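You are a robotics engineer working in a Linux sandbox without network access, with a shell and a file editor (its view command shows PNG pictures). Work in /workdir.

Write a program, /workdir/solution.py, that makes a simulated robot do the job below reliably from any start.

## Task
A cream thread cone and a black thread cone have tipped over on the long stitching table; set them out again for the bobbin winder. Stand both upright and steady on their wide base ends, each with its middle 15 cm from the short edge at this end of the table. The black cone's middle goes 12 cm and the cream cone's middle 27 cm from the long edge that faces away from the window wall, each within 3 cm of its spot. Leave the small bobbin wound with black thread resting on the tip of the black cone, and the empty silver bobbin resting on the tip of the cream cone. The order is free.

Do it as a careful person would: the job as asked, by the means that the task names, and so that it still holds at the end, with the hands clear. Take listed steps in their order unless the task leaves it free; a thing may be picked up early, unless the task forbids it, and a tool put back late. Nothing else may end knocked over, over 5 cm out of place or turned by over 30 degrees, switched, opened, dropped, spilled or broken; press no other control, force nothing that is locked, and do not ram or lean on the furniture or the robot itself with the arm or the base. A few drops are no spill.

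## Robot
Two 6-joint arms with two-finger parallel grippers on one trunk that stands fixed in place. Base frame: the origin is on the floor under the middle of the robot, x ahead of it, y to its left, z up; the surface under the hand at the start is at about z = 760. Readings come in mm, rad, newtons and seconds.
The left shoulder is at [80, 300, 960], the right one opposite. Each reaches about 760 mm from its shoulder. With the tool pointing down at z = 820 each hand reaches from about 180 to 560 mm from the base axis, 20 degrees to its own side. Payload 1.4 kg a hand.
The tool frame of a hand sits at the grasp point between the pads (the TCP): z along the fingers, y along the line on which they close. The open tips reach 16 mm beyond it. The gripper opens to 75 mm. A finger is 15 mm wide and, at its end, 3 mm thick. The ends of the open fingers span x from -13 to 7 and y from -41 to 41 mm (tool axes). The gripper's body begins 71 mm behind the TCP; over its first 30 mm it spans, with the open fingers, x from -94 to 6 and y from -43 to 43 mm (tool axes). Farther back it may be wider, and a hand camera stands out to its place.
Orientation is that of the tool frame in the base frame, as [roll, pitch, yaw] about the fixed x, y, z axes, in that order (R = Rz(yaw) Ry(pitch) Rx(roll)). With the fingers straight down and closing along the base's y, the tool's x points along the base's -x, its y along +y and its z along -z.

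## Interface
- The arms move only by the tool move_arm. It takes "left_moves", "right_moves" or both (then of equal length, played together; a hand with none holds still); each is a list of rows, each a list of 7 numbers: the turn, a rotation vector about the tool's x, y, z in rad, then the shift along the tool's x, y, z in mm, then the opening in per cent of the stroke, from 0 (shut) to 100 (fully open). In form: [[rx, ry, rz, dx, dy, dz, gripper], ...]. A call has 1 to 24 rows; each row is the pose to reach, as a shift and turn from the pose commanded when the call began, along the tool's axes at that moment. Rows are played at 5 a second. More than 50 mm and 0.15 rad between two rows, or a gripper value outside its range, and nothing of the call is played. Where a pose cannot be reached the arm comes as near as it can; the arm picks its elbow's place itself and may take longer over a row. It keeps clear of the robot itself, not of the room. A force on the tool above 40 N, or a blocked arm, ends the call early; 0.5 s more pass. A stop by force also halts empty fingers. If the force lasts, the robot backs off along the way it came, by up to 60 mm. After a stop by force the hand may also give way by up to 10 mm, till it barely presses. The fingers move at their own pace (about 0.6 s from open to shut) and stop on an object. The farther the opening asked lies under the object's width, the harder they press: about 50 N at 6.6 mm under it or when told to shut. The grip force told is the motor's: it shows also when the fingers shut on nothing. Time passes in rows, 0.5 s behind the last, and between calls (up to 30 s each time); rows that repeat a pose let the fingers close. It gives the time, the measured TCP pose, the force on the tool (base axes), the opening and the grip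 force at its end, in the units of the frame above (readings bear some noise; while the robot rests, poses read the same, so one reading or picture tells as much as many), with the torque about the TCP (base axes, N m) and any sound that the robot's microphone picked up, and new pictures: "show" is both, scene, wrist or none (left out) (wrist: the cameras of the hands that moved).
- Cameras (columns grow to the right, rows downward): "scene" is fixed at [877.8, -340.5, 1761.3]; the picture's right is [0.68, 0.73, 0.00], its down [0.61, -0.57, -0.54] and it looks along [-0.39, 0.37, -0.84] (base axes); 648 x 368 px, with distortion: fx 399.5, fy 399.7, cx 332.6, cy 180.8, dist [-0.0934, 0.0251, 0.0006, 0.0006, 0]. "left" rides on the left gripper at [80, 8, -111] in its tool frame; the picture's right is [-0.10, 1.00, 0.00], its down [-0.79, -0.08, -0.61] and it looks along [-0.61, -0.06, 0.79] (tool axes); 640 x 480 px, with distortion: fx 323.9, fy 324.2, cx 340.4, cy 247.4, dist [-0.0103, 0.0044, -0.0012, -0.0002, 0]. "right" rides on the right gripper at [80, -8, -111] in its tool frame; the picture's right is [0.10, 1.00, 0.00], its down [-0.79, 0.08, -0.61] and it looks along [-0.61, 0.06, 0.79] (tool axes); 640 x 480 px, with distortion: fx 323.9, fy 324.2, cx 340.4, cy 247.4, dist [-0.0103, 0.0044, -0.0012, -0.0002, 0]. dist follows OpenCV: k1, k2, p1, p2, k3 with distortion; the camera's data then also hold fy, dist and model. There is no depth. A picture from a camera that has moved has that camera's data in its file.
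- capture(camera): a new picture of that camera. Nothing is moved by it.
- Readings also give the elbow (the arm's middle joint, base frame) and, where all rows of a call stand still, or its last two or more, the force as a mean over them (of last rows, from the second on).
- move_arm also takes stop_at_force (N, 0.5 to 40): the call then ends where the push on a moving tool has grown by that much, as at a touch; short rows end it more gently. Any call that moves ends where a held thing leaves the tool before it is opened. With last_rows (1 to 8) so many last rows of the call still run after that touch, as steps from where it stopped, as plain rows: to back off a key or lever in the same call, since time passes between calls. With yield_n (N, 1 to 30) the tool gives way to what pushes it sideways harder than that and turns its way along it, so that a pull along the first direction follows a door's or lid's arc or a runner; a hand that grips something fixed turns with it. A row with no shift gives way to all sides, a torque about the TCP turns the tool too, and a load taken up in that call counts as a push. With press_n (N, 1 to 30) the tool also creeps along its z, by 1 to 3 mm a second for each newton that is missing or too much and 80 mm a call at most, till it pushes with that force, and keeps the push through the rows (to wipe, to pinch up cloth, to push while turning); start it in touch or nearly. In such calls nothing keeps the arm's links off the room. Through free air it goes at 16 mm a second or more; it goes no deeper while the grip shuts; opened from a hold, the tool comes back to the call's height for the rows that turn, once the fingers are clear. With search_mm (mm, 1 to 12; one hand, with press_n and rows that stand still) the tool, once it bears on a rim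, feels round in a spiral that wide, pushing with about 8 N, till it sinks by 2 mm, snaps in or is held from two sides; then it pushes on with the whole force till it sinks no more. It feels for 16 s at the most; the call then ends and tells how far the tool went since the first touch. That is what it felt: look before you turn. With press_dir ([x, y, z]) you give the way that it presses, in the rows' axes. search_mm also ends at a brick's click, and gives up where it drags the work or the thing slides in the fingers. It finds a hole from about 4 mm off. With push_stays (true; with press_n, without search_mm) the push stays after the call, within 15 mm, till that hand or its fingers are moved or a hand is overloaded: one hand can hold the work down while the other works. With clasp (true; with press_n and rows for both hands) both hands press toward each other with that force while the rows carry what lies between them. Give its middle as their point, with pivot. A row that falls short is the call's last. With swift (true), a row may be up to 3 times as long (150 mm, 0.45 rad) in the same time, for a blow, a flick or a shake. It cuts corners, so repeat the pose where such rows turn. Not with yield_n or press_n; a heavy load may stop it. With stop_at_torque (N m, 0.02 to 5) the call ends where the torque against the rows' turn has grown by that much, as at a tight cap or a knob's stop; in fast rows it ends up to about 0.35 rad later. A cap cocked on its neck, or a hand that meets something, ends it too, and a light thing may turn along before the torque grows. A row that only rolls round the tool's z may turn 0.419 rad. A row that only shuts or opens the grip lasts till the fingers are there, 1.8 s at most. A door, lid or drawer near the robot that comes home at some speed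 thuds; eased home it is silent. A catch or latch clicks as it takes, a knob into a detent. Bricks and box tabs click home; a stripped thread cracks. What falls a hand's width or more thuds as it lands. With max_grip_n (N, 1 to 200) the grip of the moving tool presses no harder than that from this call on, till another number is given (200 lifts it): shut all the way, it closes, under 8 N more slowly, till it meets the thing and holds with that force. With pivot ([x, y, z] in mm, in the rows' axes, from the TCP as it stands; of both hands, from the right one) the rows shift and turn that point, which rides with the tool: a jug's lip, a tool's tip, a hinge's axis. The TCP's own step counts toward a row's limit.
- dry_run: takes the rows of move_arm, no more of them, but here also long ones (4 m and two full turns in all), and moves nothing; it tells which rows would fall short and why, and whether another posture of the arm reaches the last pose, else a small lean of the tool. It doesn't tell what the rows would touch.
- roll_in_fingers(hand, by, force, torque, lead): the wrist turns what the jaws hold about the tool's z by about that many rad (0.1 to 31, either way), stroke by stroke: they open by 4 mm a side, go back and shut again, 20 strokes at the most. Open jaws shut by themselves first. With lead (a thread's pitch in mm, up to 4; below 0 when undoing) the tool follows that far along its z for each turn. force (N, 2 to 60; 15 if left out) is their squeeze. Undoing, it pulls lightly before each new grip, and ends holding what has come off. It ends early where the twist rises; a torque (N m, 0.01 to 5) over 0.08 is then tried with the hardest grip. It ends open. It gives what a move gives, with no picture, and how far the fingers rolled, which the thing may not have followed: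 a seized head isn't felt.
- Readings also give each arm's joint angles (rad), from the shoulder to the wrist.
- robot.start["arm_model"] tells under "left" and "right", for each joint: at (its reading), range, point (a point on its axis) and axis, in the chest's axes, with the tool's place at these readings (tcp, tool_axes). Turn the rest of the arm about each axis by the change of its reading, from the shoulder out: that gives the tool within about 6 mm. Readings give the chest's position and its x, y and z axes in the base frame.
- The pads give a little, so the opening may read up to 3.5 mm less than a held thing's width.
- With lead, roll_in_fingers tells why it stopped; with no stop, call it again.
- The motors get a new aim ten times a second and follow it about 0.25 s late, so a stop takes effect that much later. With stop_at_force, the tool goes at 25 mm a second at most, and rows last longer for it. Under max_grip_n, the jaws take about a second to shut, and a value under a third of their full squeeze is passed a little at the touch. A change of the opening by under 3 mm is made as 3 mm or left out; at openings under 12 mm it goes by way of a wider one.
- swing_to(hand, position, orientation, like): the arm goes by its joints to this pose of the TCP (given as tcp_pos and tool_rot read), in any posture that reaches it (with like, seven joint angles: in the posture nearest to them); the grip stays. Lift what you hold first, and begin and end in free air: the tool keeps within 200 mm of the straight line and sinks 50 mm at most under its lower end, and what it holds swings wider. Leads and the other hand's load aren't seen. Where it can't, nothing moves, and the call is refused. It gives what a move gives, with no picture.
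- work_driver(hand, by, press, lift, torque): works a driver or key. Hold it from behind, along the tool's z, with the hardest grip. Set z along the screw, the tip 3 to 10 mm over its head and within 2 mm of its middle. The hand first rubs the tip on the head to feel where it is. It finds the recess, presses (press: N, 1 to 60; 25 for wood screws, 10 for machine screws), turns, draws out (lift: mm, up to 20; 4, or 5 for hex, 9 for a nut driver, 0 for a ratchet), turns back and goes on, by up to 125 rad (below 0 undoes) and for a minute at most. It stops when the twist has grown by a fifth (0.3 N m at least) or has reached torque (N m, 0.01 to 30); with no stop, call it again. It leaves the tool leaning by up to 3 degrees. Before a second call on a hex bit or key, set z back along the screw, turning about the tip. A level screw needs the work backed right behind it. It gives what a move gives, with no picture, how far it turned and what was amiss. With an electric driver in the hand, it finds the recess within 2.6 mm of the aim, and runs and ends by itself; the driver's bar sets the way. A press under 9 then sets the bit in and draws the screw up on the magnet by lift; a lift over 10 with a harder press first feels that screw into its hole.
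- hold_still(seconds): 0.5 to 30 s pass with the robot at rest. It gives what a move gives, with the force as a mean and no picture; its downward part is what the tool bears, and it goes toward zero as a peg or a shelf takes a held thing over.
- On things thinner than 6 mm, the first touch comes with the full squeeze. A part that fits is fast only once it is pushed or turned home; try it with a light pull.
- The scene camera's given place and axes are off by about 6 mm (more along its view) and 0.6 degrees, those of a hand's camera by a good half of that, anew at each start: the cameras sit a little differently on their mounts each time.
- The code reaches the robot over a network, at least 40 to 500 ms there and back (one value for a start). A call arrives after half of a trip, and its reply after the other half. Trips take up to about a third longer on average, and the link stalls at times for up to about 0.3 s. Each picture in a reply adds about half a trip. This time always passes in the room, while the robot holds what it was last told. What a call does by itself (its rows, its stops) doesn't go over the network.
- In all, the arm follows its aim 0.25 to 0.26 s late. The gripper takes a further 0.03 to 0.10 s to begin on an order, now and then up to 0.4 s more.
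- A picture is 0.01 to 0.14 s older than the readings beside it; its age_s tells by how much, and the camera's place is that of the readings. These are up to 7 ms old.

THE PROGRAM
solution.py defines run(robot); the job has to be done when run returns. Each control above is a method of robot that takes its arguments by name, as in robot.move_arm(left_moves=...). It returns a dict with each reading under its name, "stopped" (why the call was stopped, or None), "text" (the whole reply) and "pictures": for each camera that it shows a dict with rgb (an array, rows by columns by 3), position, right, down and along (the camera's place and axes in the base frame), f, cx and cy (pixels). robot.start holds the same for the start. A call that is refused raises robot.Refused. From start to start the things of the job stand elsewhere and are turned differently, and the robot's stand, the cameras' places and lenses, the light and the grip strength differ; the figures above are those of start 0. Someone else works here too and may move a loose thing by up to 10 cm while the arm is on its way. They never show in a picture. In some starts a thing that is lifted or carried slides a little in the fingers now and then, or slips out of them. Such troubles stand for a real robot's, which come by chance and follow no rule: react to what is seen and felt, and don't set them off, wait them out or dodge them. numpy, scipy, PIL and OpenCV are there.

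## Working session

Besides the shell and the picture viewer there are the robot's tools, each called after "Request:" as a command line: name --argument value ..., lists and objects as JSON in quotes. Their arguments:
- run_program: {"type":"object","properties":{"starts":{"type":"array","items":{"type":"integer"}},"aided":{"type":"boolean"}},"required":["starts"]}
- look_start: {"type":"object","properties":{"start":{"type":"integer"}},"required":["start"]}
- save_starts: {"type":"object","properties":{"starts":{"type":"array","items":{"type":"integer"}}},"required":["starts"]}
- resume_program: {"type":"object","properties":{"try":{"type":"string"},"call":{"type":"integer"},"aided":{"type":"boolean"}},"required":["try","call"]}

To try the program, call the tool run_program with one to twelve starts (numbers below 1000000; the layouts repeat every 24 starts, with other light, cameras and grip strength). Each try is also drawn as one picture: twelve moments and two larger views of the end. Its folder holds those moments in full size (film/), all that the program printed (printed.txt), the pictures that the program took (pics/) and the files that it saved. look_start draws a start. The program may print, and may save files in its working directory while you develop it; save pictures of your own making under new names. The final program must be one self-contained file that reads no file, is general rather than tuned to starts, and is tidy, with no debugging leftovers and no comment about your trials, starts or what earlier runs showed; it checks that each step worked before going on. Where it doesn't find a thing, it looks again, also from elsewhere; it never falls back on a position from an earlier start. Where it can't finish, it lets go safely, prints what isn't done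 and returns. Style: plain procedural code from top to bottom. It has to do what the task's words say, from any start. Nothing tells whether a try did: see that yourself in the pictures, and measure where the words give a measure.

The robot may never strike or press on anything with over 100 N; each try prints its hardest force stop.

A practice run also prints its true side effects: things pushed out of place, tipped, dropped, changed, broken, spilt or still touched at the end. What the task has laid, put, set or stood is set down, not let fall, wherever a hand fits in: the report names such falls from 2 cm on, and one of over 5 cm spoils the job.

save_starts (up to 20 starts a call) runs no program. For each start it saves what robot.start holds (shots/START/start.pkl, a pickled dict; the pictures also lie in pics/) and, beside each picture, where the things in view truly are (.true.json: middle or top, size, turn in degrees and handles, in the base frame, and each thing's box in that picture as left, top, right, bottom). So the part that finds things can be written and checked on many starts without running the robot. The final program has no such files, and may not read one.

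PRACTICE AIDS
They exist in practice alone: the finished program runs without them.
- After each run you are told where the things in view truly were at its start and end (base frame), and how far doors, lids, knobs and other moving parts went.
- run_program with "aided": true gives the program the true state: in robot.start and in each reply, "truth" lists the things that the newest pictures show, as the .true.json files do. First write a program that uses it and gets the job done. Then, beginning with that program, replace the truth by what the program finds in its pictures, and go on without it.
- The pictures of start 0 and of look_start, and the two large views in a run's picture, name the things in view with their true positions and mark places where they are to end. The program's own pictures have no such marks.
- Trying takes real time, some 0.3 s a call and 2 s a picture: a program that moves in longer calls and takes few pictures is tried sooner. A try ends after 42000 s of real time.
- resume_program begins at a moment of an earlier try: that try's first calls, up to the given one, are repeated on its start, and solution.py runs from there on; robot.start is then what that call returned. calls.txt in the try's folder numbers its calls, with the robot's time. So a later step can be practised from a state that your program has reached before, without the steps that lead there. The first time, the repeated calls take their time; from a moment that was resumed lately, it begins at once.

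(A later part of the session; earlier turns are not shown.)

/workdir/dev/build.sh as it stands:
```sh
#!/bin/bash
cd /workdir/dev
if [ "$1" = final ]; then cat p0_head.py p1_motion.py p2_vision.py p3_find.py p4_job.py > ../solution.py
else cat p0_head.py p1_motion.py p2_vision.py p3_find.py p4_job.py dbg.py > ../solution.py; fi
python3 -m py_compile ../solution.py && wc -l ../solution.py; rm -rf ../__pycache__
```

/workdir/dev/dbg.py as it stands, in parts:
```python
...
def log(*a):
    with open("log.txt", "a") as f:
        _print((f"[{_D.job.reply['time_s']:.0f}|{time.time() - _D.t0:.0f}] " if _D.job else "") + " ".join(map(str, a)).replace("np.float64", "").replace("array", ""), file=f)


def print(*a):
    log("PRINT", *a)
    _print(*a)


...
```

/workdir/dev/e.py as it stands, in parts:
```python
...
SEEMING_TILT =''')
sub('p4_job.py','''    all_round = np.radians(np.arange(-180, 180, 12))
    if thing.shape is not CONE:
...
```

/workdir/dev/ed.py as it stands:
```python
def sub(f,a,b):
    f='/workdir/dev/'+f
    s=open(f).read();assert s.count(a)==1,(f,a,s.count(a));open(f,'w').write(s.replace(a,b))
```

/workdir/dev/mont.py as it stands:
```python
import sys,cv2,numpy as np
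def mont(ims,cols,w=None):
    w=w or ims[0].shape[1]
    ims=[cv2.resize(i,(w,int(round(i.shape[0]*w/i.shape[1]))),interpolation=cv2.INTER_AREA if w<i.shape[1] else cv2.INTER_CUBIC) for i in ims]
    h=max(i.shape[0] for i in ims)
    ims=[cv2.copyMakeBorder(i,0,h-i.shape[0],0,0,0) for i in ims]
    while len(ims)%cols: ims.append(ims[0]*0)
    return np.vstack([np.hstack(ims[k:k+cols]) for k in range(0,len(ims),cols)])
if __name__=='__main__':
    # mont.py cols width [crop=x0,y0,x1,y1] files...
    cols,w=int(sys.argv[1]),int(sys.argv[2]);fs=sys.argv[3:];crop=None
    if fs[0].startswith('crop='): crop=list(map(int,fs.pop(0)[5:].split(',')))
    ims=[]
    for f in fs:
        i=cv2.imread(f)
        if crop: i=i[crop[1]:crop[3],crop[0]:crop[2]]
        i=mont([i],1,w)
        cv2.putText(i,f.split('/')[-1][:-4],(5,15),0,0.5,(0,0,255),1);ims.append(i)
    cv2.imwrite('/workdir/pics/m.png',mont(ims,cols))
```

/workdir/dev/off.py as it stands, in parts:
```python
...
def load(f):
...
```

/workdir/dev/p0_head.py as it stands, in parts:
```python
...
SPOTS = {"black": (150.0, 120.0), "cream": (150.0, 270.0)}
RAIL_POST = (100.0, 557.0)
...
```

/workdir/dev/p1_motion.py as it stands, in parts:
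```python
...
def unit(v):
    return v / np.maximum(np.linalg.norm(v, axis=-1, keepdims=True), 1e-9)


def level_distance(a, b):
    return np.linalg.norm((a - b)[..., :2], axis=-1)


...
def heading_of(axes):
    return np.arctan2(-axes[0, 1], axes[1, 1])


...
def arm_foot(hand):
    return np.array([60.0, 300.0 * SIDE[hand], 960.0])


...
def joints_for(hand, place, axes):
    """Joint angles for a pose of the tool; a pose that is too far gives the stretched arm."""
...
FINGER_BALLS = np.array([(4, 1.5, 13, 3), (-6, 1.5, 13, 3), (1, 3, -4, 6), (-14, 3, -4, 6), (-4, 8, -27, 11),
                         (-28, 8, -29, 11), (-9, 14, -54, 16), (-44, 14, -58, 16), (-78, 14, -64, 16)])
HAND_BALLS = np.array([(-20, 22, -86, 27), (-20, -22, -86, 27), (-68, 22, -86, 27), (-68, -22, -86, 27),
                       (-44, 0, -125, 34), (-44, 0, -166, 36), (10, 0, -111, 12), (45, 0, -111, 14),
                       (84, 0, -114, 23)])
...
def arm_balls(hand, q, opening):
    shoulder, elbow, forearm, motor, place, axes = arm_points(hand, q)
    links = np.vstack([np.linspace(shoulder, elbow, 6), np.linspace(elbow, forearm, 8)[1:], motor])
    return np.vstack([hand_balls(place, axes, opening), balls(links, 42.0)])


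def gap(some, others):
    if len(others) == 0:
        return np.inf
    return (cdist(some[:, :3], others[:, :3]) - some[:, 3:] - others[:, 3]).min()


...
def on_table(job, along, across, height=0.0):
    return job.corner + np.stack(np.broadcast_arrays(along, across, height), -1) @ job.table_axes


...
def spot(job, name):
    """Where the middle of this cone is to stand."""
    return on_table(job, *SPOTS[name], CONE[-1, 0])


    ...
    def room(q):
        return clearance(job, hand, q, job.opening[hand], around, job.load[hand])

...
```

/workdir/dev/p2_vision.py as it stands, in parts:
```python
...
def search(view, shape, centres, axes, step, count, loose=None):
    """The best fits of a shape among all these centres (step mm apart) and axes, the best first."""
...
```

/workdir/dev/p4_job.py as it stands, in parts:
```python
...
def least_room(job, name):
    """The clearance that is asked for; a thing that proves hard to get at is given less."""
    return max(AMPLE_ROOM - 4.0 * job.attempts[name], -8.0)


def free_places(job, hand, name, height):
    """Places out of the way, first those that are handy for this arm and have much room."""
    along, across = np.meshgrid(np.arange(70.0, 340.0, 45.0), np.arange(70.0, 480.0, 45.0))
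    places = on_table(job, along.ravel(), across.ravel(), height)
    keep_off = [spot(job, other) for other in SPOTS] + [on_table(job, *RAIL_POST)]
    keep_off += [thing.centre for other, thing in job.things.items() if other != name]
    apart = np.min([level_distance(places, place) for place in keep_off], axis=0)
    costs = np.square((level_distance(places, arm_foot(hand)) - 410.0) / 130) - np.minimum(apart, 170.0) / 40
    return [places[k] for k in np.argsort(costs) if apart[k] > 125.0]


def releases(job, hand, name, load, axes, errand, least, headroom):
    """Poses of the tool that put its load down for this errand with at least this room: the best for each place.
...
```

```bash
cd /workdir/dev; cat p3_find.py; cat dbg.py; cat lg.sh
```

```text
# ---------------------------------------------------------------- what the pictures show

def colours_at(view, points):
    """The colours at these points; NaN where the picture does not show them."""
    pixels = project(view, points)
    shown = in_picture(view, pixels) & (sample(view.hidden, pixels) == 0)
    return np.where(shown[..., None], sample(view.rgb, pixels), np.nan)


def white_in(view):
    pixels = view.rgb[::4, ::4].reshape(-1, 3)
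    return np.median(pixels[pixels.min(1) >= np.percentile(pixels.min(1), 85)], axis=0)


def is_coloured(view, colours):
    """Whether these are strong colours, once the camera's colour cast is taken out."""
    white = white_in(view)
    colours = colours * white.mean() / white
    return colours.max(-1) - colours.min(-1) > 0.3 * (colours.max(-1) + 25.0)


def table_in(view):
    """The corner where the near short edge meets the long edge away from the window, and the table's axes."""
    def step_up(points, inward, span):
        inner, outer = (colours_at(view, points + sign * span * inward).mean(-1) for sign in (1, -1))
        return np.nan_to_num((inner - outer) / (inner + outer + 60.0))

    origin, white = np.array([0.0, 450.0, TABLE_Z]), np.percentile(view.rgb.mean(2), 95)
    along, across = np.arange(80.0, 800.0, 4.0), np.arange(0.0, 1200.0, 4.0)
    grid = np.stack(np.broadcast_arrays(along[:, None], across, 0.0), -1)
    width = int(TABLE_WIDTH / 4.0)
    best = (0.0, None, None)
    for angle in np.radians(np.arange(-15.0, 15.1, 1.5)):
        axes = np.diag([1.0, -1.0, 1.0]) @ turn("z", angle)
        points = origin + grid @ axes
        end, side = (np.tanh(5 * step_up(points, axes[k], 8.0)) for k in (0, 1))
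        end = np.cumsum(end * np.nan_to_num(colours_at(view, points + 20.0 * axes[0]).mean(-1) / white) ** 2, 1)
        side = np.cumsum(side[::-1], 0)[::-1]
        score = (end[:, width:] - end[:, :-width] + side[:, :-width] - side[:, width:])[:len(along) // 2]
        if score.max() > best[0]:
            best = (score.max(), points[np.unravel_index(score.argmax(), score.shape)], axes)
    score, corner, axes = best
    if score < 120.0:
        return None
    for reach in (32.0, 12.0, 6.0):
        offsets, equations, misses = np.arange(-reach, reach + 0.1, 0.5), [], []
        for k, length in ((0, TABLE_WIDTH), (1, 380.0)):
            for run_along in np.arange(15.0, length - 10.0, 6.0):
                rise_in = step_up(corner + run_along * axes[1 - k] + offsets[:, None] * axes[k], axes[k], 2.5)
                if rise_in.max() > 0.1 and 0 < rise_in.argmax() < len(offsets) - 1:
                    equations.append([1 - k, k, run_along * (2 * k - 1)])
                    misses.append(offsets[rise_in.argmax()])
        equations, misses = np.array(equations), np.array(misses)
        if len(misses) < 30 or equations[:, :2].sum(0).min() < 10:
            return None
        weights = np.ones(len(misses))
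        for _ in range(6):
            shift = np.linalg.lstsq(equations * weights[:, None], misses * weights, rcond=None)[0]
            weights = 1 / np.hypot(1, (equations @ shift - misses) / 1.5)
        corner, axes = corner + shift[:2] @ axes[:2], axes @ turn("z", shift[2])
    return corner - TOP_INSET * (axes[0] + axes[1]), axes


def table_grid(job, step):
    """Places on the part of the table that the arms can work on, and a little beyond its edges."""
    along, across = np.meshgrid(np.arange(-25.0, 580.0, step), np.arange(-25.0, TABLE_WIDTH, step))
    return on_table(job, along.ravel(), across.ravel())


def clutter_in(job, view):
    """Balls for the coloured things on the table: they stand wherever a whole column looks coloured."""
    places = table_grid(job, 25.0)
    places = places[table_margin(job, places) > 0]
    taken = places[is_coloured(view, colours_at(view, places[:, None] + np.outer([6, 40, 75], UP))).all(1)]
    return np.vstack([balls(taken + height * UP, 20.0) for height in (20.0, 50.0, 80.0, 105.0)])


def band_pixels(view, thing, lower, upper):
    """Pixels that show a round thing between two rims (height, radius)."""
    towards = unit(np.cross(thing.axis, np.cross(view.position - thing.centre, thing.axis)))
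    angles = np.linspace(-np.pi, np.pi, 36, endpoint=False)[:, None]
    outward = np.cos(angles) * towards + np.sin(angles) * np.cross(thing.axis, towards)
    normals = unit((upper[0] - lower[0]) * outward + (lower[1] - upper[1]) * thing.axis)
    points = np.array([thing.centre + height * thing.axis + radius * outward
                       for height, radius in np.linspace(lower, upper, 8)[1:-1]])
    pixels = project(view, points[np.sum(unit(view.position - points) * normals, -1) > 0.3])
    return pixels[in_picture(view, pixels) & (sample(view.hidden, pixels) == 0)]


def is_plain(view, thing):
    """Whether a fit looks as plain as a cone's side or a bobbin's top, unlike print or a heap of things."""
    pixels = band_pixels(view, thing, *(CONE[1:3] if thing.shape is CONE else [(5.75, 9.5), (5.75, 0.0)]))
    return np.sum(np.linalg.norm(sample(view.edges, pixels), axis=-1) > 1.5) < max(len(pixels) / 3, 4)


def cone_name(view, cone):
    """'black' or 'cream', by how light and how yellow the thread is beside the table; None if it is neither."""
    thread = sample(view.rgb, np.vstack([band_pixels(view, cone, *CONE[k:k + 2]) for k in (1, 2)]))
    if len(thread) < 9 or is_coloured(view, np.median(thread, axis=0)):
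        return None
    white = white_in(view)
    not_overexposed = view.rgb[(view.rgb.max(2) < 245) & (view.rgb.min(2) > 0.55 * white.min())]
    cast = np.median(np.vstack([not_overexposed, white]), axis=0)
    red, green, blue = np.median(thread, axis=0) / cast * cast.mean() / white.mean()
    creaminess = (red + green + blue) / 3 + 5.0 * ((red + green) / 2 - blue)
    return "black" if creaminess < 0.34 else "cream" if creaminess > 0.39 else None


def sound_fits(view, found, apart):
    """Those of these fits that are good, the best first, without any that is the same thing again."""
    kept = []
    for thing in sorted(found, key=lambda thing: -thing.merit):
        off_rays = [np.cross(thing.centre - other.centre, unit(other.centre - view.position)) for other in kept]
        if thing.score > FIRST_MATCH and is_plain(view, thing) and all(np.linalg.norm(v) > apart for v in off_rays):
            kept.append(thing)
    return kept


def cones_in(view, places):
    """The cones that lie or stand on these places of the table."""
    colours = colours_at(view, places + LYING_HEIGHT * UP)
    grey = places[np.isfinite(colours[:, 0]) & ~is_coloured(view, colours)]
    lying = [lying_axis(heading) for heading in np.radians(np.arange(0, 360, 9))]
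    return sound_fits(view, search(view, CONE, grey + LYING_HEIGHT * UP, lying, 6.0, 6)
                      + search(view, CONE, places + CONE[-1, 0] * UP, [UP], 6.0, 3), 38.0)


def bobbins_in(view, places):
    return sound_fits(view, search(view, SOME_BOBBIN, places + SOME_BOBBIN[-1, 0] * UP, [UP], 2.5, 7), 16.0)


def is_side_view(view, thing):
    return unit(view.position - thing.centre)[2] < np.sin(np.radians(22.0))


def sight(view, thing, radius):
    """Where a picture shows a thing that should be within this radius of its noted place; else None.

    From the side a bobbin shows which one it is, and then its size tells how far off it is.
    """
    is_cone = thing.shape is CONE
    if not is_cone and is_side_view(view, thing):
        ray = unit(thing.centre - view.position)
        centres = grid_round(thing.centre, radius, 2.0, np.linalg.svd(ray[None])[2][1:])
        found = [bobbin for shape, depth in product(BOBBINS.values(), (-14.0, 0.0, 14.0))
                 for bobbin in search(view, shape, centres + depth * ray, [UP], 2.0, 1, SIDE_LOOSENESS)]
    else:
        found = [fit(view, thing, looseness(view, thing.centre))]
        if found[0].score < 0.6:
            step = 4.0 if is_cone else 2.0
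            axes = [thing.axis] if stands(thing) else [turn("z", angle) @ thing.axis for angle in (-0.1, 0.0, 0.1)]
            found += search(view, thing.shape, grid_round(thing.centre, radius, step), axes, step, 2)
    for other in sorted(found, key=lambda other: -other.score):
        doubt = np.interp(level_distance(other.centre, thing.centre), (15.0, 55.0), (BOBBIN_MATCH, FIRST_MATCH))
        if other.score > (CONE_MATCH if is_cone else doubt) and is_plain(view, other):
            return other
    return None


def bobbin_on_tip(view, cone, name):
    """The bobbin that rests on this cone's tip; else None. Off the middle, the bare tip may look like one."""
    seat = seat_on(cone)
    for bobbin in search(view, BOBBINS[name], grid_round(seat, 12.0, 2.0), [cone.axis], 2.0, 3,
                         np.array([10.0, 10.0, 1.5, 0.02, 0.02, 0.2])):
        off_middle = np.linalg.norm(bobbin.centre - seat)
        if off_middle < 13.0 and bobbin.score > TIP_MATCH + 0.01 * off_middle:
            return bobbin
    return None


def hide(view, cone):
    """Keep a cone, and what may rest on its tip, from being taken for something else."""
    heights = np.array([-52.0, -38.0, -22.0, -5.0, 12.0, 30.0, 52.0, 64.0])
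    cover(view, balls(cone.centre + np.outer(heights, cone.axis), [32, 31, 30, 28, 26, 25, 15, 16]))


def take_in(job, view):
    """Note the clutter, cones and bobbins that a hand's picture shows; gives the names of the things seen.

    The bobbins look alike: each gets the name of the nearest one known, and the fingers tell later which it is.
    """
    def in_sight(places):
        return places[np.linalg.norm(places - view.position, axis=1) < 2.0 * (view.position[2] - TABLE_Z) + 60.0]

    job.clutter["hand"] = clutter_in(job, view)
    view, seen = SimpleNamespace(**{**vars(view), "hidden": view.hidden.copy()}), {}
    for name in SPOTS.keys() & job.done:
        hide(view, sight(view, job.things[name], 50.0) or job.things[name])
    if SPOTS.keys() - job.done:
        for cone in cones_in(view, in_sight(table_grid(job, 6.0))):
            name = cone_name(view, cone)
            if name is not None and name not in job.done:
                seen.setdefault(name, cone)
            hide(view, cone)
    for bobbin in bobbins_in(view, in_sight(table_grid(job, 2.5))):
        apart = {name: level_distance(job.things[name].centre, bobbin.centre) if name in job.things else 90.0
                 for name in CONE_OF if name not in job.done and name not in seen}
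        if apart and min(apart.values()) < 140.0:
            seen[min(apart, key=apart.get)] = bobbin
    job.things.update(seen)
    return seen.keys()


# ---------------------------------------------------------------- looking round

def find_table(job):
    """Find the table in the scene camera's picture; if the arms are in the way, they move and it looks again."""
    for shifts in ((0.0, 0.0), (110.0, 110.0), (-110.0, 110.0)):
        for hand, shift in zip(SIDE, shifts):
            park(job, hand, np.array([0.0, shift, 0.0]))
        view = look(job, "scene")
        table = table_in(view)
        if table is not None:
            job.corner, job.table_axes = table
            post = on_table(job, *RAIL_POST, np.arange(0.0, RAIL_HEIGHT, 20.0))
            bar = on_table(job, np.arange(RAIL_POST[0], 800.0, 20.0), RAIL_POST[1], RAIL_HEIGHT)
            job.rail = balls(np.vstack([post, bar]), 25.0)
            job.clutter["scene"] = clutter_in(job, view)
            return


def look_at(job, target, side, height, hands=tuple(SIDE)):
    """A picture of a place from a hand at this height over the table, facing as nearly as it can to this side."""
    options = []
    for hand in hands:
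        around = obstacles(job, hand)
        for heading, lean in product(np.radians(np.arange(-90, 91, 15)), np.radians((0, 15, 30, 45))):
            axes = tool_axes(heading, lean)
            place = target + axes[:, 2] * (TABLE_Z + height - target[2]) / axes[2, 2]
            room = room_at(job, hand, [place], axes, STROKE, around)
            if room > 15.0:
                cost = abs(heading - side) + abs(lean - 0.3) + effort(job, hand, place, axes) - min(room, 40.0) / 40
                options.append((cost, hand, place, axes))
    if not options:
        return None
    _, hand, place, axes = min(options, key=lambda option: option[0])
    make_way(job, hand)
    job.opening[hand] = STROKE
    travel(job, hand, place, axes)
    return look(job, hand)


def survey(job):
    """Look over the table, from its end to where the arms' reach ends."""
    for along in WIDE_LOOKS:
        view = look_at(job, on_table(job, along, TABLE_WIDTH / 2), LOOKING_SIDES[0], 220.0)
        if view is not None:
            take_in(job, view)


def hunt(job, name):
    """Look for a thing where it was last, then all over the table, from far and near and from several sides."""
    targets = [(job.last_seen.pop(name), 170.0)] if name in job.last_seen else []
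    targets += [(on_table(job, along, TABLE_WIDTH / 2), 220.0) for along in WIDE_LOOKS[::-1]]
    targets += [(on_table(job, *place), 170.0) for place in product((80.0, 240.0, 400.0), (450.0, 290.0, 110.0))]
    for side, (target, height) in product(LOOKING_SIDES, targets):
        view = look_at(job, target, side, height)
        if view is not None and name in take_in(job, view):
            return True
    return False


def views_of(job, name, hand=None):
    """Pictures of a standing cone, one by one: from where this hand is, then from several sides."""
    if hand is not None:
        yield look(job, hand)
    for side in LOOKING_SIDES:
        view = look_at(job, job.things[name].centre + 20.0 * UP, side, 190.0)
        if view is not None:
            yield view


def footing(view, cone):
    """How well the foot of a standing cone fits: an edge belongs at its rim, and none across the thread above it."""
    towards = unit((view.position - cone.centre) * [1, 1, 0])
    outward = np.array([turn("z", angle) @ towards for angle in np.linspace(-0.8, 0.8, 9)])[:, None]
    heights = np.arange(-65.0, 21.0, 2.5)[:, None]
    pixels = project(view, cone.centre + heights * UP + np.interp(heights, *CONE.T) * outward)
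    match = edge_match(sample(view.edges, pixels), unit(pixels[:, -1:] - pixels[:, :1]))
    match *= sample(view.hidden, pixels) == 0
    return np.mean(match[:, :5].max(1) - match[:, 8:].max(1))


def shift_table(job, shift):
    """Shift all that the scene camera has shown, to suit a hand that is not quite where it reads."""
    shift = shift * [1, 1, 0]
    job.scene_shift = job.scene_shift + shift
    job.corner = job.corner + shift
    job.rail = job.rail + np.r_[shift, 0.0]
    job.clutter["scene"] = job.clutter["scene"] + np.r_[shift, 0.0]


def align_with_scene(job, name, cone):
    """Shift the table so that it lies to this standing cone as the scene camera shows it, if it does."""
    view = look(job, "scene")
    centre = cone.centre * [1, 1, 0] + (TABLE_Z + CONE[-1, 0]) * UP
    shape = CROWNED_CONE if is_crowned(job, name) else CONE
    found = search(view, shape, grid_round(centre, 40.0, 3.0), [UP], 3.0, 5)
    seen = max(found, key=lambda other: other.merit + 0.3 * footing(view, other), default=None)
    if seen is None or seen.score < (HELD_MATCH if job.held else FREE_MATCH):
        return False
    shift_table(job, centre - seen.centre)
    return True


import pickle, time, copy
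np.set_printoptions(precision=1, suppress=True, linewidth=220)
_D = SimpleNamespace(n=0, job=None, t0=time.time(), truth=None, fits=[])
_print = print


def log(*a):
    with open("log.txt", "a") as f:
        _print((f"[{_D.job.reply['time_s']:.0f}|{time.time() - _D.t0:.0f}] " if _D.job else "") + " ".join(map(str, a)).replace("np.float64", "").replace("array", ""), file=f)


def print(*a):
    log("PRINT", *a)
    _print(*a)


def _s(t):
    if t is None:
        return "None"
    return f"({getattr(t, 'score', 0):.2f} {t.centre} ax {(100 * t.axis).round().astype(int)})"


def _wrap(name, before=None, after=None):
    f = globals()[name]

    def g(*a, **k):
        if hasattr(a[0], "robot"):
            _D.job = a[0]
        if before:
            log(name, before(*a, **k))
        r = f(*a, **k)
        if after:
            log(name, "->", after(r, *a, **k))
        return r
    globals()[name] = g


_follow = follow


def follow(job, hand, poses, pace=30.0, **o):
    _D.job = job
    try:
        _follow(job, hand, poses, pace, **o)
    finally:
        r = job.reply
        ex = {a: b for a, b in r.items() if not a.startswith(("left_", "right_", "chest", "left joints", "right joints")) and a not in ("pictures", "truth", "text", "taken", "time_s", "stopped")}
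        p, R = read_pose(job, hand)
        log("      mv", hand, len(poses), "at", p, "defl", p - job.aim[hand][0], "F", r[hand + "_force"], "q2 %.2f" % joints_for(hand, p, R)[2], "op", r[hand + "_opening"], r[hand + "_grasp_force"], ("EXTRA", ex) if ex else "")


_look = look


def look(job, camera):
    _D.job = job
    robot, got = job.robot, {}
    smalls = []

    def capture(camera):
        got["r"] = robot.capture(camera=camera)
        smalls.append(cv2.resize(np.asarray(got["r"]["pictures"][camera]["rgb"], np.float32).mean(2), (160, 120), interpolation=cv2.INTER_AREA))
        return got["r"]
    job.robot = SimpleNamespace(capture=capture, hold_still=robot.hold_still)
    try:
        view = _look(job, camera)
    finally:
        job.robot = robot
    import inspect
    tag = [f.function for f in inspect.stack(0)[1:5] if f.function not in ("g", "look_at", "views_of")][0]
    state = {k: v for k, v in vars(job).items() if k != "robot"}
    state["reply"] = {k: v for k, v in job.reply.items() if k not in ("pictures", "arm_model", "truth")}
    v = {k: x for k, x in vars(view).items() if k not in ("edges", "rgb", "hidden", "glare")}
    pickle.dump(dict(job=state, view=v, rgb=cv2.imencode(".png", view.rgb)[1], hidden=cv2.imencode(".png", view.hidden)[1], truth=got["r"].get("truth")), open(f"v{_D.n:03d}_{camera}_{tag}.pkl", "wb"))
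    log(f"  LOOK {_D.n} {camera} {tag}", [int(100 * np.percentile(np.abs(a / a.mean() - b / b.mean()), 99)) for a, b in zip(smalls, smalls[1:])], "TRUE " + "; ".join(f"{t['name'][:6]} {t['centre']} {t['tilt']}" for t in got["r"]["truth"] if "centre" in t and ('cone' in t['name'] or 'bobbin' in t['name'])) if got["r"].get("truth") else "")
    _D.n += 1
    _D.fits = []
    return view


_wrap("table_in", after=lambda r, v: r and (r[0], np.degrees(r[1][0, 1])))
_wrap("cones_in", after=lambda r, v, *a: " ".join(_s(t) + str(cone_name(v, t)) for t in r if t.score > .25))
_wrap("bobbins_in", after=lambda r, v, *a: " ".join(_s(t) for t in r))
_wrap("place_over_tip", after=lambda r, job, h, height=None: (height, r - read_pose(job, h)[0]))
_wrap("reach_round", after=lambda r, job, n, g: _s(in_tool(r, *read_pose(job, g.hand))))
_wrap("name_by_feel", after=lambda r, job, n, w: (n, w, r))
_fit = fit


def fit(view, guess, loose):
    _D.fits.append(_fit(view, guess, loose))
    return _D.fits[-1]


_wrap("take_in", after=lambda r, job, v: (list(r), "clutter", len(job.clutter["hand"]) // 4, "mounts", {h: len(m) for h, m in job.mount_errors.items()}))
_wrap("sight", after=lambda r, v, t, rad: _s(r) + (f" moved {r.centre - t.centre}" if r else f" {[round(t.score, 2) for t in _D.fits[-3:]]}"))
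_wrap("bobbin_on_tip", after=lambda r, v, c, n: _s(r) + (f" off {r.centre - seat_on(c)}" if r else ""))
_wrap("plan_grasp", after=lambda g, job, n, e: g and f"{n} {e} {g.hand} cost {g.cost:.2f} {g.place} head {np.degrees(heading_of(g.axes)):.0f} lean {np.degrees(np.arccos(-g.axes[2, 2])):.0f} op {g.opening} room {room_at(job, g.hand, [g.place], g.axes, g.opening, obstacles(job, g.hand, [n])):.0f}")
_wrap("carry", after=lambda r, job, h, e: r and f"{e} {r[0]} head {np.degrees(heading_of(r[1])):.0f} lean {np.degrees(np.arccos(-r[1][2, 2])):.0f}")
_wrap("check_load", after=lambda r, job, h: (_s(job.load[h]), [round(t.score, 2) for t in _D.fits]))
_wrap("align_with_scene", after=lambda r, job, n, c: (r, "shift", job.scene_shift, "corner", job.corner, {n: (c.centre - spot(job, n))[:2] for n in SPOTS if off_spot(job, n, c) < 80}))
for _n in ("attend_to", "hunt", "pick_up", "put_aside", "let_go", "recover", "review", "touch_down", "check_cone", "check_bobbin", "check_spot"):
    _wrap(_n, before=lambda job, *a: "=== " + " ".join(str(x) for x in a if not isinstance(x, np.ndarray)))
_run = run


def run(robot):
    try:
        _run(robot)
    finally:
        log("END", _D.job.done, _D.job.attempts)
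#!/bin/bash
# lg.sh run [from-regex] : condensed log ; T=1 keeps truth
f=$(ls -d /workdir/runs/*$1)/log.txt
if [ -n "$MV" ]; then cat $f; else grep -v -E "  mv |touch_down|sight -> None \[(0.0, )?0.0\]|_in -> $" $f; fi | if [ -n "$T" ]; then sed -E 's/\.0//g'; else sed -E 's/TRUE.*//'; fi | sed -E 's/, .mounts.*//; s/\|[0-9]+\]/]/' | awk -v p="${2:-.}" '$0~p{f=1} f' | cut -c1-${W:-170}
```

```bash
cd /workdir/runs; ls | tail -50 | tr '\n' ' '; echo; for d in 024_* 025_* 026_*; do echo "$d: $(cat $d/printed.txt 2>/dev/null | tr '\n' '|' | cut -c1-260)"; done
```

```text
021_start177 022_start168 022_start170 022_start171 022_start176 022_start178 022_start179 022_start183 022_start184 022_start187 022_start188 022_start190 022_start191 023_start176 024_start168 024_start176 024_start178 024_start180 024_start181 024_start182 024_start185 024_start186 024_start192 024_start194 024_start202 024_start214 025_start182 025_start216 025_start217 025_start219 025_start220 025_start221 025_start223 025_start224 025_start225 025_start226 025_start227 025_start228 026_start231 026_start234 026_start235 026_start236 026_start237 026_start238 026_start240 026_start241 026_start242 026_start248 026_start261 026_start264 
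024_start168: Setback: there is no clear way for the right arm.|
024_start176: 
024_start178: 
024_start180: Setback: the empty bobbin is not where it was.|
024_start181: Setback: the wound bobbin is not where it was.|
024_start182: Setback: the black cone stands 22 mm off its spot.|Setback: the black cone stands 25 mm off its spot.|Setback: the black cone stands 21 mm off its spot.|Setback: the empty bobbin is not where it was.|
024_start185: 
024_start186: Setback: there is no room to take the wound bobbin.|Setback: nothing was there to bear on.|
024_start192: 
024_start194: 
024_start202: Setback: the cream cone is not where it was.|
024_start214: Setback: the right arm stopped: stopped in row 9 (right hand): the held thing left the tool; the commanded pose is now the measured one.|Setback: the right arm stopped: stopped in row 14 (right hand): the held thing left the tool; the commanded pose is now the
025_start182: Setback: the black cone stands 24 mm off its spot.|
025_start216: Setback: the right arm stopped: stopped in row 8 (right hand): the held thing left the tool; the commanded pose is now the measured one.|Setback: the right arm stopped: stopped in row 10 (right hand): the held thing left the tool; the commanded pose is now the
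025_start217: 
025_start219: Setback: the wound bobbin is not where it was.|
025_start220: Setback: the right arm stopped: stopped in row 8 (right hand): the held thing left the tool; the commanded pose is now the measured one.|Setback: the right arm stopped: stopped in row 9 (right hand): the held thing left the tool; the commanded pose is now the 
025_start221: Setback: the wound bobbin is not where it was.|Setback: the left arm stopped: stopped in row 8 (left hand): the held thing left the tool; the commanded pose is now the measured one.|
025_start223: Setback: the empty bobbin is not where it was.|
025_start224: 
025_start225: Setback: the cream cone is not where it was.|Setback: the right arm stopped: stopped in row 6 (right hand): the held thing left the tool; the commanded pose is now the measured one.|Setback: the wound bobbin is not where it was.|
025_start226: 
025_start227: 
025_start228: 
026_start231: 
026_start234: Setback: there is no room to take the wound bobbin.|Setback: there is no room to take the wound bobbin.|
026_start235: Setback: the black cone stands 21 mm off its spot.|Setback: the right arm stopped: stopped in row 11 (right hand): the held thing left the tool; the commanded pose is now the measured one.|Setback: the cream cone is not where it was.|
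026_start236: 
026_start237: Setback: the right arm touches something.|While drawing back: the right arm touches something.|
026_start238: 
026_start240: 
026_start241: 
026_start242: 
026_start248: Setback: the left arm stopped: stopped in row 8 (left hand): the held thing left the tool; the commanded pose is now the measured one.|Setback: the cream cone is not where it was.|
026_start261: Setback: the wound bobbin is not where it was.|
026_start264: 
```

```bash
cd /workdir/dev; cat t87.py; cat off.py; ./lg.sh 026_start237 2>/dev/null | grep -n -B12 -A8 "touches" | cut -c1-200
```

```text
from off import *
import re
def corner(s):
    l=s%24
    return np.array([300 if l==10 else 200 if l==23 else 250, 200 if l in(1,8,14,21,10,23) else 100 if l in (6,11,16,19,22) else 150])
for run,pos in (('025_start216',(517,-350)),('025_start217',(658,-236)),('025_start221',(672,-270)),('024_start186',(644,-312)),('024_start214',(423,-357)),('021_start165',(366,-282)),('022_start188',(343,-306)),('024_start194',(290,-307)),('025_start224',(406,-239)),('022_start187',(591,-360)),('022_start183',(585,-298))):
    f=sorted(glob.glob(f'/workdir/runs/{run}/v*_scene_*'))[-1]
    job,v,T=load(f);s=int(run[-3:]);job.done={'black','cream'};job.attempts['empty']=0;job.misses={}
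    shift=np.r_[corner(s)+[100,-557]-job.rail[0,:2],0,0];job.rail=job.rail+shift;job.rail[:,3]=25
    out=[]
    for dy in (8,0,-8):
        job.things['empty']=Thing(shape=SOME_BOBBIN,centre=np.array([pos[0],pos[1]-dy,766.]),axis=UP)
        g=plan_grasp(job,'empty',['tip','aside'])
        if g is None: out.append('None');continue
        links=arm_balls(g.hand,joints_for(g.hand,g.place,g.axes),48)[2*len(FINGER_BALLS)+len(HAND_BALLS):]
        out.append(f"h{np.degrees(heading_of(g.axes)):4.0f} l{np.degrees(np.arcsin((turn('z',-heading_of(g.axes))@g.axes)[0,2])):3.0f} room {g.room:2.0f} post {gap(links,job.rail)+67:3.0f}")
    print(s%24,' | '.join(out))
import sys,glob,pickle,json,time
sys.path.insert(0,'/workdir/dev')
from mont import mont
import os
for _p in ('p0_head','p1_motion','p2_vision','p3_find','p4_job'):
    if os.path.exists(f'/workdir/dev/{_p}.py'): exec(compile(open(f'/workdir/dev/{_p}.py').read(),_p,'exec'))
np.set_printoptions(precision=1,suppress=True,linewidth=220)
NS=SimpleNamespace
def true_corner(s):
    t=json.load(open(f'/workdir/shots/{s%24}/pics/000_scene.true.json'))['things']
    b=t[1]['centre'];return np.array([250+50*round((b[0]-634)/50),150+50*round((b[1]-65)/50),760.])
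MOUNTS={}
def fake(r,s):
    job=NS(reply=r,robot=NS(capture=lambda camera:r),mount_errors=MOUNTS.setdefault(s,{h:[] for h in SIDE}),load={h:None for h in SIDE},scene_shift=np.zeros(3),corner=true_corner(s),table_axes=np.diag([1.,-1,1]),cones={},bobbins=[],clutter=np.zeros((0,4)))
    job.rail=balls(np.vstack([on_table(job,*RAIL_POST,np.arange(0,450,20.0)),on_table(job,np.arange(100,900,20.0),RAIL_POST[1],450)]),25)
    return job
def snapview(f):
    r=pickle.load(open(f,'rb'));job=fake(r,int(f.split('start')[-1].split('/')[0].split('_')[0]))
    return job,look(job,list(r['pictures'])[0]),r.get('truth')
def startview(s,cam='scene'):
    r=pickle.load(open(f'/workdir/shots/{s}/start.pkl','rb'));job=fake(r,s)
    return job,look(job,cam),json.load(open(f'/workdir/shots/{s}/pics/000_scene.true.json'))['things']
def draw(view,things,k=2,crop=None,text=''):
    im=view.rgb[...,::-1].copy()
    e=view.hidden-cv2.erode(view.hidden,np.ones((3,3),np.uint8));im[e>0]=(255,128,0)
    im=cv2.resize(im,None,fx=k,fy=k,interpolation=cv2.INTER_CUBIC)
    for t,c in zip(things,[(0,0,255),(0,200,0),(255,0,255),(0,200,255)]*5):
        for p in outline_in_picture(view,t)[1]: cv2.circle(im,tuple(np.round(((p+.5)*k-.5)).astype(int).tolist()),1,c,-1)
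    if crop is not None:
        im=cv2.getRectSubPix(im,(int(crop[2]*k),int(crop[3]*k)),(float(crop[0]*k),float(crop[1]*k)))
    cv2.putText(im,text,(4,14),0,0.5,(255,0,0),1)
    return im
def save(ims,cols,w=None): cv2.imwrite('/workdir/pics/m.png',mont(ims,cols,w))
def load(f):
    d=pickle.load(open(f,'rb'));job=NS(**d['job']);v=NS(**d['view'])
    v.rgb=cv2.imdecode(d['rgb'],1);v.hidden=cv2.imdecode(d['hidden'],0);v.edges=sharp_edges(v.rgb);v.glare=glare_in(v.rgb)
    for t in [*job.things.values(),*[l for l in job.load.values() if l]]:
        if len(t.shape)==len(CONE): t.shape=CONE
    for t in job.things.values():
        if t.shape is not CONE: t.shape=SOME_BOBBIN
    T=[t for t in d['truth'] or [] if 'centre' in t and ('cone' in t['name'] or 'bobbin' in t['name'])]
    return job,v,T
def hand_views(pat='01[123]_*'): return [f for f in sorted(glob.glob(f'/workdir/runs/{pat}/v*.pkl')) if '_scene_' not in f]
def vf(run,n): return glob.glob(f'/workdir/runs/*{run}/v{n:03d}_*')[0]
def remask(job,v,hand):
    v.hidden[:]=0
    for h in SIDE:
        place,axes=read_pose(job,h);opening=job.reply[h+'_opening']
        if h==hand:
            finger = FINGER_CORNERS + [0, opening / 2, 0]
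            for corners in (finger, finger * [1, -1, 1], BODY_CORNERS):
                cv2.fillConvexPoly(v.hidden, cv2.convexHull(np.round(project(v, place + corners @ axes.T)).astype(np.int32)), 1)
        else: cover(v, arm_balls(h, joints_for(h, place, axes), opening))
    v.hidden = cv2.dilate(v.hidden, np.ones((5, 5), np.uint8))
22-[42] sight -> (0.76 [322.6  67.4 762.3] ax [ -3   2 100]) moved [-0.9 -0.4  3.1]
23-[45]   LOOK 6 right reach_round [2] 
24-[45] sight -> (0.74 [321.5  68.3 763.1] ax [ -3   3 100]) moved [-1.1  0.9  0.8]
25-[48]   LOOK 7 right reach_round [2] 
26-[48] sight -> (0.68 [320.6  69.1 763.3] ax [ -3   3 100]) moved [-0.9  0.8  0.2]
27-[53]   LOOK 8 right reach_round [2] 
28-[53] sight -> (0.70 [320.   69.9 763.9] ax [ -3   3 100]) moved [ 4.7  4.1 -5.1]
29-[53] reach_round -> (0.00 [-0.2  1.8 12.5] ax [-29   2 -96])
30-[57] name_by_feel -> ('wound', 22.6, 'wound')
31-[59]   LOOK 9 right check_load [2] 
32-[59] check_load -> ('(0.00 [-0.8  0.5 14. ] ax [-30   3 -95])', [(0.64)])
33-[59] put_aside === right
34:[65] PRINT Setback: the right arm touches something.
35-[65] recover === 
36-[65] put_aside === right
37-[67]   LOOK 10 right check_load [2] 
38-[67] check_load -> ('(0.00 [-3.8  0.3 16.1] ax [-20   2 -98])', [(0.64)])
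39-[67] carry -> aside [ 553.5 -246.1  779.1] head -45 lean 18
40-[71] let_go === right
41:[78] PRINT While drawing back: the right arm touches something.
42-[78] attend_to === cream
43-[78] pick_up === cream ['spot']
44-[78] plan_grasp -> cream ['spot'] left cost -3.11 [632.2  14.2 802.6] head -4 lean 45 op 75.0 room 25
45-[88]   LOOK 11 left look_closely [5] 
46-[88] cones_in -> (0.66 [629.8 105.9 803.3] ax [-99  -3 -14])black (0.59 [628.2  -8.4 806.8] ax [-99  -3 -13])cream
47-[88] take_in -> (['black', 'cream'], 'clutter', 19
48-[88] plan_grasp -> cream ['spot'] left cost -3.47 [614.3  -8.8 808. ] head 2 lean 45 op 75.0 room 40
49-[94]   LOOK 12 left hover_over [10] 
```

```bash
cd /workdir/dev; export OMP_NUM_THREADS=1 OPENBLAS_NUM_THREADS=1; rm -rf old5; mkdir old5; cp p*.py old5/
cat > t90.py <<'EOF'
from off import *
import re
def corner(s):
    l=s%24
    return np.array([300 if l==10 else 200 if l==23 else 250, 200 if l in(1,8,14,21,10,23) else 100 if l in (6,11,16,19,22) else 150])
for d in sorted(glob.glob('/workdir/runs/02[1456]_*')):
    L=open(d+'/log.txt').read().split('\n');last=None
    s=int(d[-3:])
    for l in L:
        m=re.search(r'LOOK (\d+) (left|right) check_load',l)
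        if m: cur=(int(m[1]),m[2])
        if 'put_aside ===' in l: last=cur
        if 'carry -> aside' in l and last:
            job,v,T=load(glob.glob(f'{d}/v{last[0]:03d}_*')[0]);hand=last[1];last=None
            if job.load[hand] is None: continue
            if not hasattr(job,'misses'): job.misses={}
            least, headroom = least_room(job, job.held) - 4.0, 45.0 if job.held in SPOTS else 35.0
            r=next(releases(job, hand, job.held, job.load[hand], job.aim[hand][1], 'aside', least, headroom),None)
            if r is None: print(d[-12:],None);continue
            rail=job.rail.copy();rail+=np.r_[corner(s)+[100,-557]-rail[0,:2],0,0];rail[:,3]=25
            links=arm_balls(hand,joints_for(hand,*r),48)[2*len(FINGER_BALLS)+len(HAND_BALLS):]
            print(d[-12:],s%24,hand,job.held,r[0][:2],'head %.0f'%np.degrees(heading_of(r[1])),'post %.0f'%(gap(links,rail)+67))
EOF
python3 t90.py > /tmp/a.txt
python3 - <<'EOF'
from ed import sub
sub('p4_job.py','''    """Places out of the way, first those that are handy for this arm and have much room."""
    along, across = np.meshgrid(np.arange(70.0, 340.0, 45.0), np.arange(70.0, 480.0, 45.0))
    places = on_table(job, along.ravel(), across.ravel(), height)
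    keep_off = [spot(job, other) for other in SPOTS] + [on_table(job, *RAIL_POST)]
    keep_off += [thing.centre for other, thing in job.things.items() if other != name]
    apart = np.min([level_distance(places, place) for place in keep_off], axis=0)
    costs = np.square((level_distance(places, arm_foot(hand)) - 410.0) / 130) - np.minimum(apart, 170.0) / 40
''','''    """Places out of the way, first those that are handy for this arm, have much room and keep it off the rail."""
    along, across = np.meshgrid(np.arange(70.0, 340.0, 45.0), np.arange(70.0, 480.0, 45.0))
    places, post, foot = on_table(job, along.ravel(), across.ravel(), height), on_table(job, *RAIL_POST), arm_foot(hand)
    keep_off = [spot(job, other) for other in SPOTS] + [post]
    keep_off += [thing.centre for other, thing in job.things.items() if other != name]
    apart = np.min([level_distance(places, place) for place in keep_off], axis=0)
    past_post = np.abs(np.cross(unit((places - foot) * [1, 1, 0]), post - foot)[:, 2])
    costs = (np.square((level_distance(places, foot) - 410.0) / 130) - np.minimum(apart, 170.0) / 40
             + np.maximum(130.0 - past_post, 0.0) / 10)
''')
EOF
python3 t90.py > /tmp/b.txt; paste /tmp/a.txt <(cut -d' ' -f5- /tmp/b.txt)
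```

```text
021_start141 21 right wound [ 544.9 -182.7] head -4 post 126	[ 499.9 -182.9] head -4 post 132
021_start153 9 right empty [ 498. -285.] head 4 post 118	[ 542.9 -240. ] head 4 post 148
021_start162 18 left wound [548.   75.7] head -28 post 536	[548.   75.7] head -28 post 536
021_start165 21 right wound [ 549.4 -236.7] head -4 post 97	[ 504.6 -191.4] head -4 post 128
021_start169 1 right wound [ 499.7 -270.3] head -44 post 117	[ 543.5 -138. ] head 20 post 146
021_start172 4 right black [ 493.7 -275. ] head -4 post 124	[ 538.7 -230. ] head -4 post 149
021_start173 5 right wound [ 460.5 -277. ] head -4 post 126	[ 505.5 -231.9] head -4 post 151
021_start173 5 right empty [ 493.4 -290.8] head -4 post 115	[ 538.3 -245.7] head -4 post 144
021_start174 6 right wound [ 499.2 -337.4] head -4 post 131	[ 499.2 -337.4] head -4 post 131
021_start175 7 right wound [ 554.4 -333.4] head -92 post 104	[ 328.1 -246.9] head 44 post 146
021_start177 9 right empty [ 500.2 -281.4] head 4 post 123	[ 545.1 -236.2] head 4 post 153
024_start168 0 right wound [ 550.6 -194. ] head -4 post 169	[ 550.6 -194. ] head -4 post 169
024_start176 8 right wound [ 545.9 -190.2] head -4 post 121	[ 545.6 -145.2] head -4 post 144
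024_start180 12 right wound [ 503.7 -288.5] head 4 post 116	[ 503.7 -288.5] head 4 post 116
024_start180 12 right empty [ 369.7 -285.9] head -4 post 120	[ 324.8 -239.8] head -36 post 165
024_start182 14 left wound [531.1 146.1] head -4 post 533	[531.1 146.1] head -4 post 533
024_start185 17 right empty [ 514.3 -282.6] head 4 post 117	[ 559.4 -237.7] head 4 post 141
024_start185 17 right wound [546.4 -63.6] head -12 post 223	[546.4 -63.6] head -12 post 223
024_start186 18 left wound [548.2  74.7] head -20 post 517	[548.2  74.7] head -20 post 517
024_start186 18 left wound [545.5  75. ] head -21 post 518	[545.5  75. ] head -21 post 518
024_start192 0 right wound [ 552.9 -204.6] head 4 post 164	[ 552.9 -204.6] head 4 post 164
024_start194 2 right wound [ 497.5 -295.2] head -4 post 108	[ 547.9 -255.8] head 84 post 127
024_start202 10 right empty [ 497.  -234.2] head -4 post 114	[ 541.9 -190.2] head 4 post 135
024_start214 22 right cream [ 534.2 -295.5] head 5 post 157	[ 534.2 -295.5] head 5 post 157
025_start216 0 right wound [ 528.2 -192.8] head 4 post 172	[ 528.2 -192.8] head 4 post 172
025_start217 1 right empty [ 493.9 -269.7] head -52 post 120	[ 539.4 -138.7] head 12 post 150
025_start220 4 right empty [ 499.5 -312.1] head -28 post 127	[ 544.4 -224.3] head 4 post 156
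025_start221 5 right wound [ 445.2 -272.7] head -4 post 128	[ 490.6 -228.1] head -4 post 154
025_start221 5 right empty [ 493.  -282.3] head -4 post 121	[ 538.4 -237.7] head -4 post 149
025_start223 7 right wound [538.2 -93.5] head -36 post 214	[538.2 -93.5] head -36 post 214
025_start224 8 right wound [ 545.3 -185.4] head 60 post 121	[ 546.1 -141.6] head 20 post 145
025_start225 9 right empty [ 491.  -324.3] head -29 post 120	[ 537.2 -235.3] head 3 post 148
025_start227 11 right empty [ 501.5 -331.3] head -4 post 136	[ 501.5 -331.3] head -4 post 136
025_start228 12 right wound [ 487.  -272.1] head 4 post 124	[ 486.4 -227.1] head 4 post 154
025_start228 12 right empty [ 318.2 -239.6] head 52 post 164	[ 318.2 -239.6] head 52 post 164
026_start234 18 left wound [534.   88.1] head -12 post 514	[534.   88.1] head -12 post 514
026_start235 19 right cream [ 444.  -339.1] head -6 post 129	[ 444.  -339.1] head -6 post 129
026_start235 19 right wound [ 451.9 -309.9] head -4 post 153	[ 451.9 -309.9] head -4 post 153
026_start237 21 right wound [ 555.  -246.2] head -52 post 94	[ 553.7 -204.6] head 4 post 113
026_start240 0 right wound [ 540.  -194.8] head 4 post 171	[ 540.  -194.8] head 4 post 171
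026_start241 1 right empty [ 490.3 -264.6] head -44 post 121	[ 487.3 -180.4] head -4 post 151
026_start242 2 right wound [ 470.2 -276.6] head -4 post 123	[ 560.3 -228.9] head -28 post 149
026_start248 8 right wound [ 547.2 -185.5] head 3 post 121	[ 546.8 -140.5] head 3 post 145
026_start248 8 right empty [ 497.7 -229.8] head -5 post 106	[ 497.4 -184.8] head -5 post 133
026_start261 21 right wound [ 547.5 -166.8] head -4 post 135	[ 457.5 -167. ] head 4 post 150
026_start264 0 right wound [ 554.2 -198.5] head -4 post 167	[ 554.2 -198.5] head -4 post 167
```

```bash
cd /workdir/dev; ./build.sh final; awk 'length>120' ../solution.py; grep -n -E "truth|open\(|pickle|log\(" ../solution.py
```

```text
1572 ../solution.py
```

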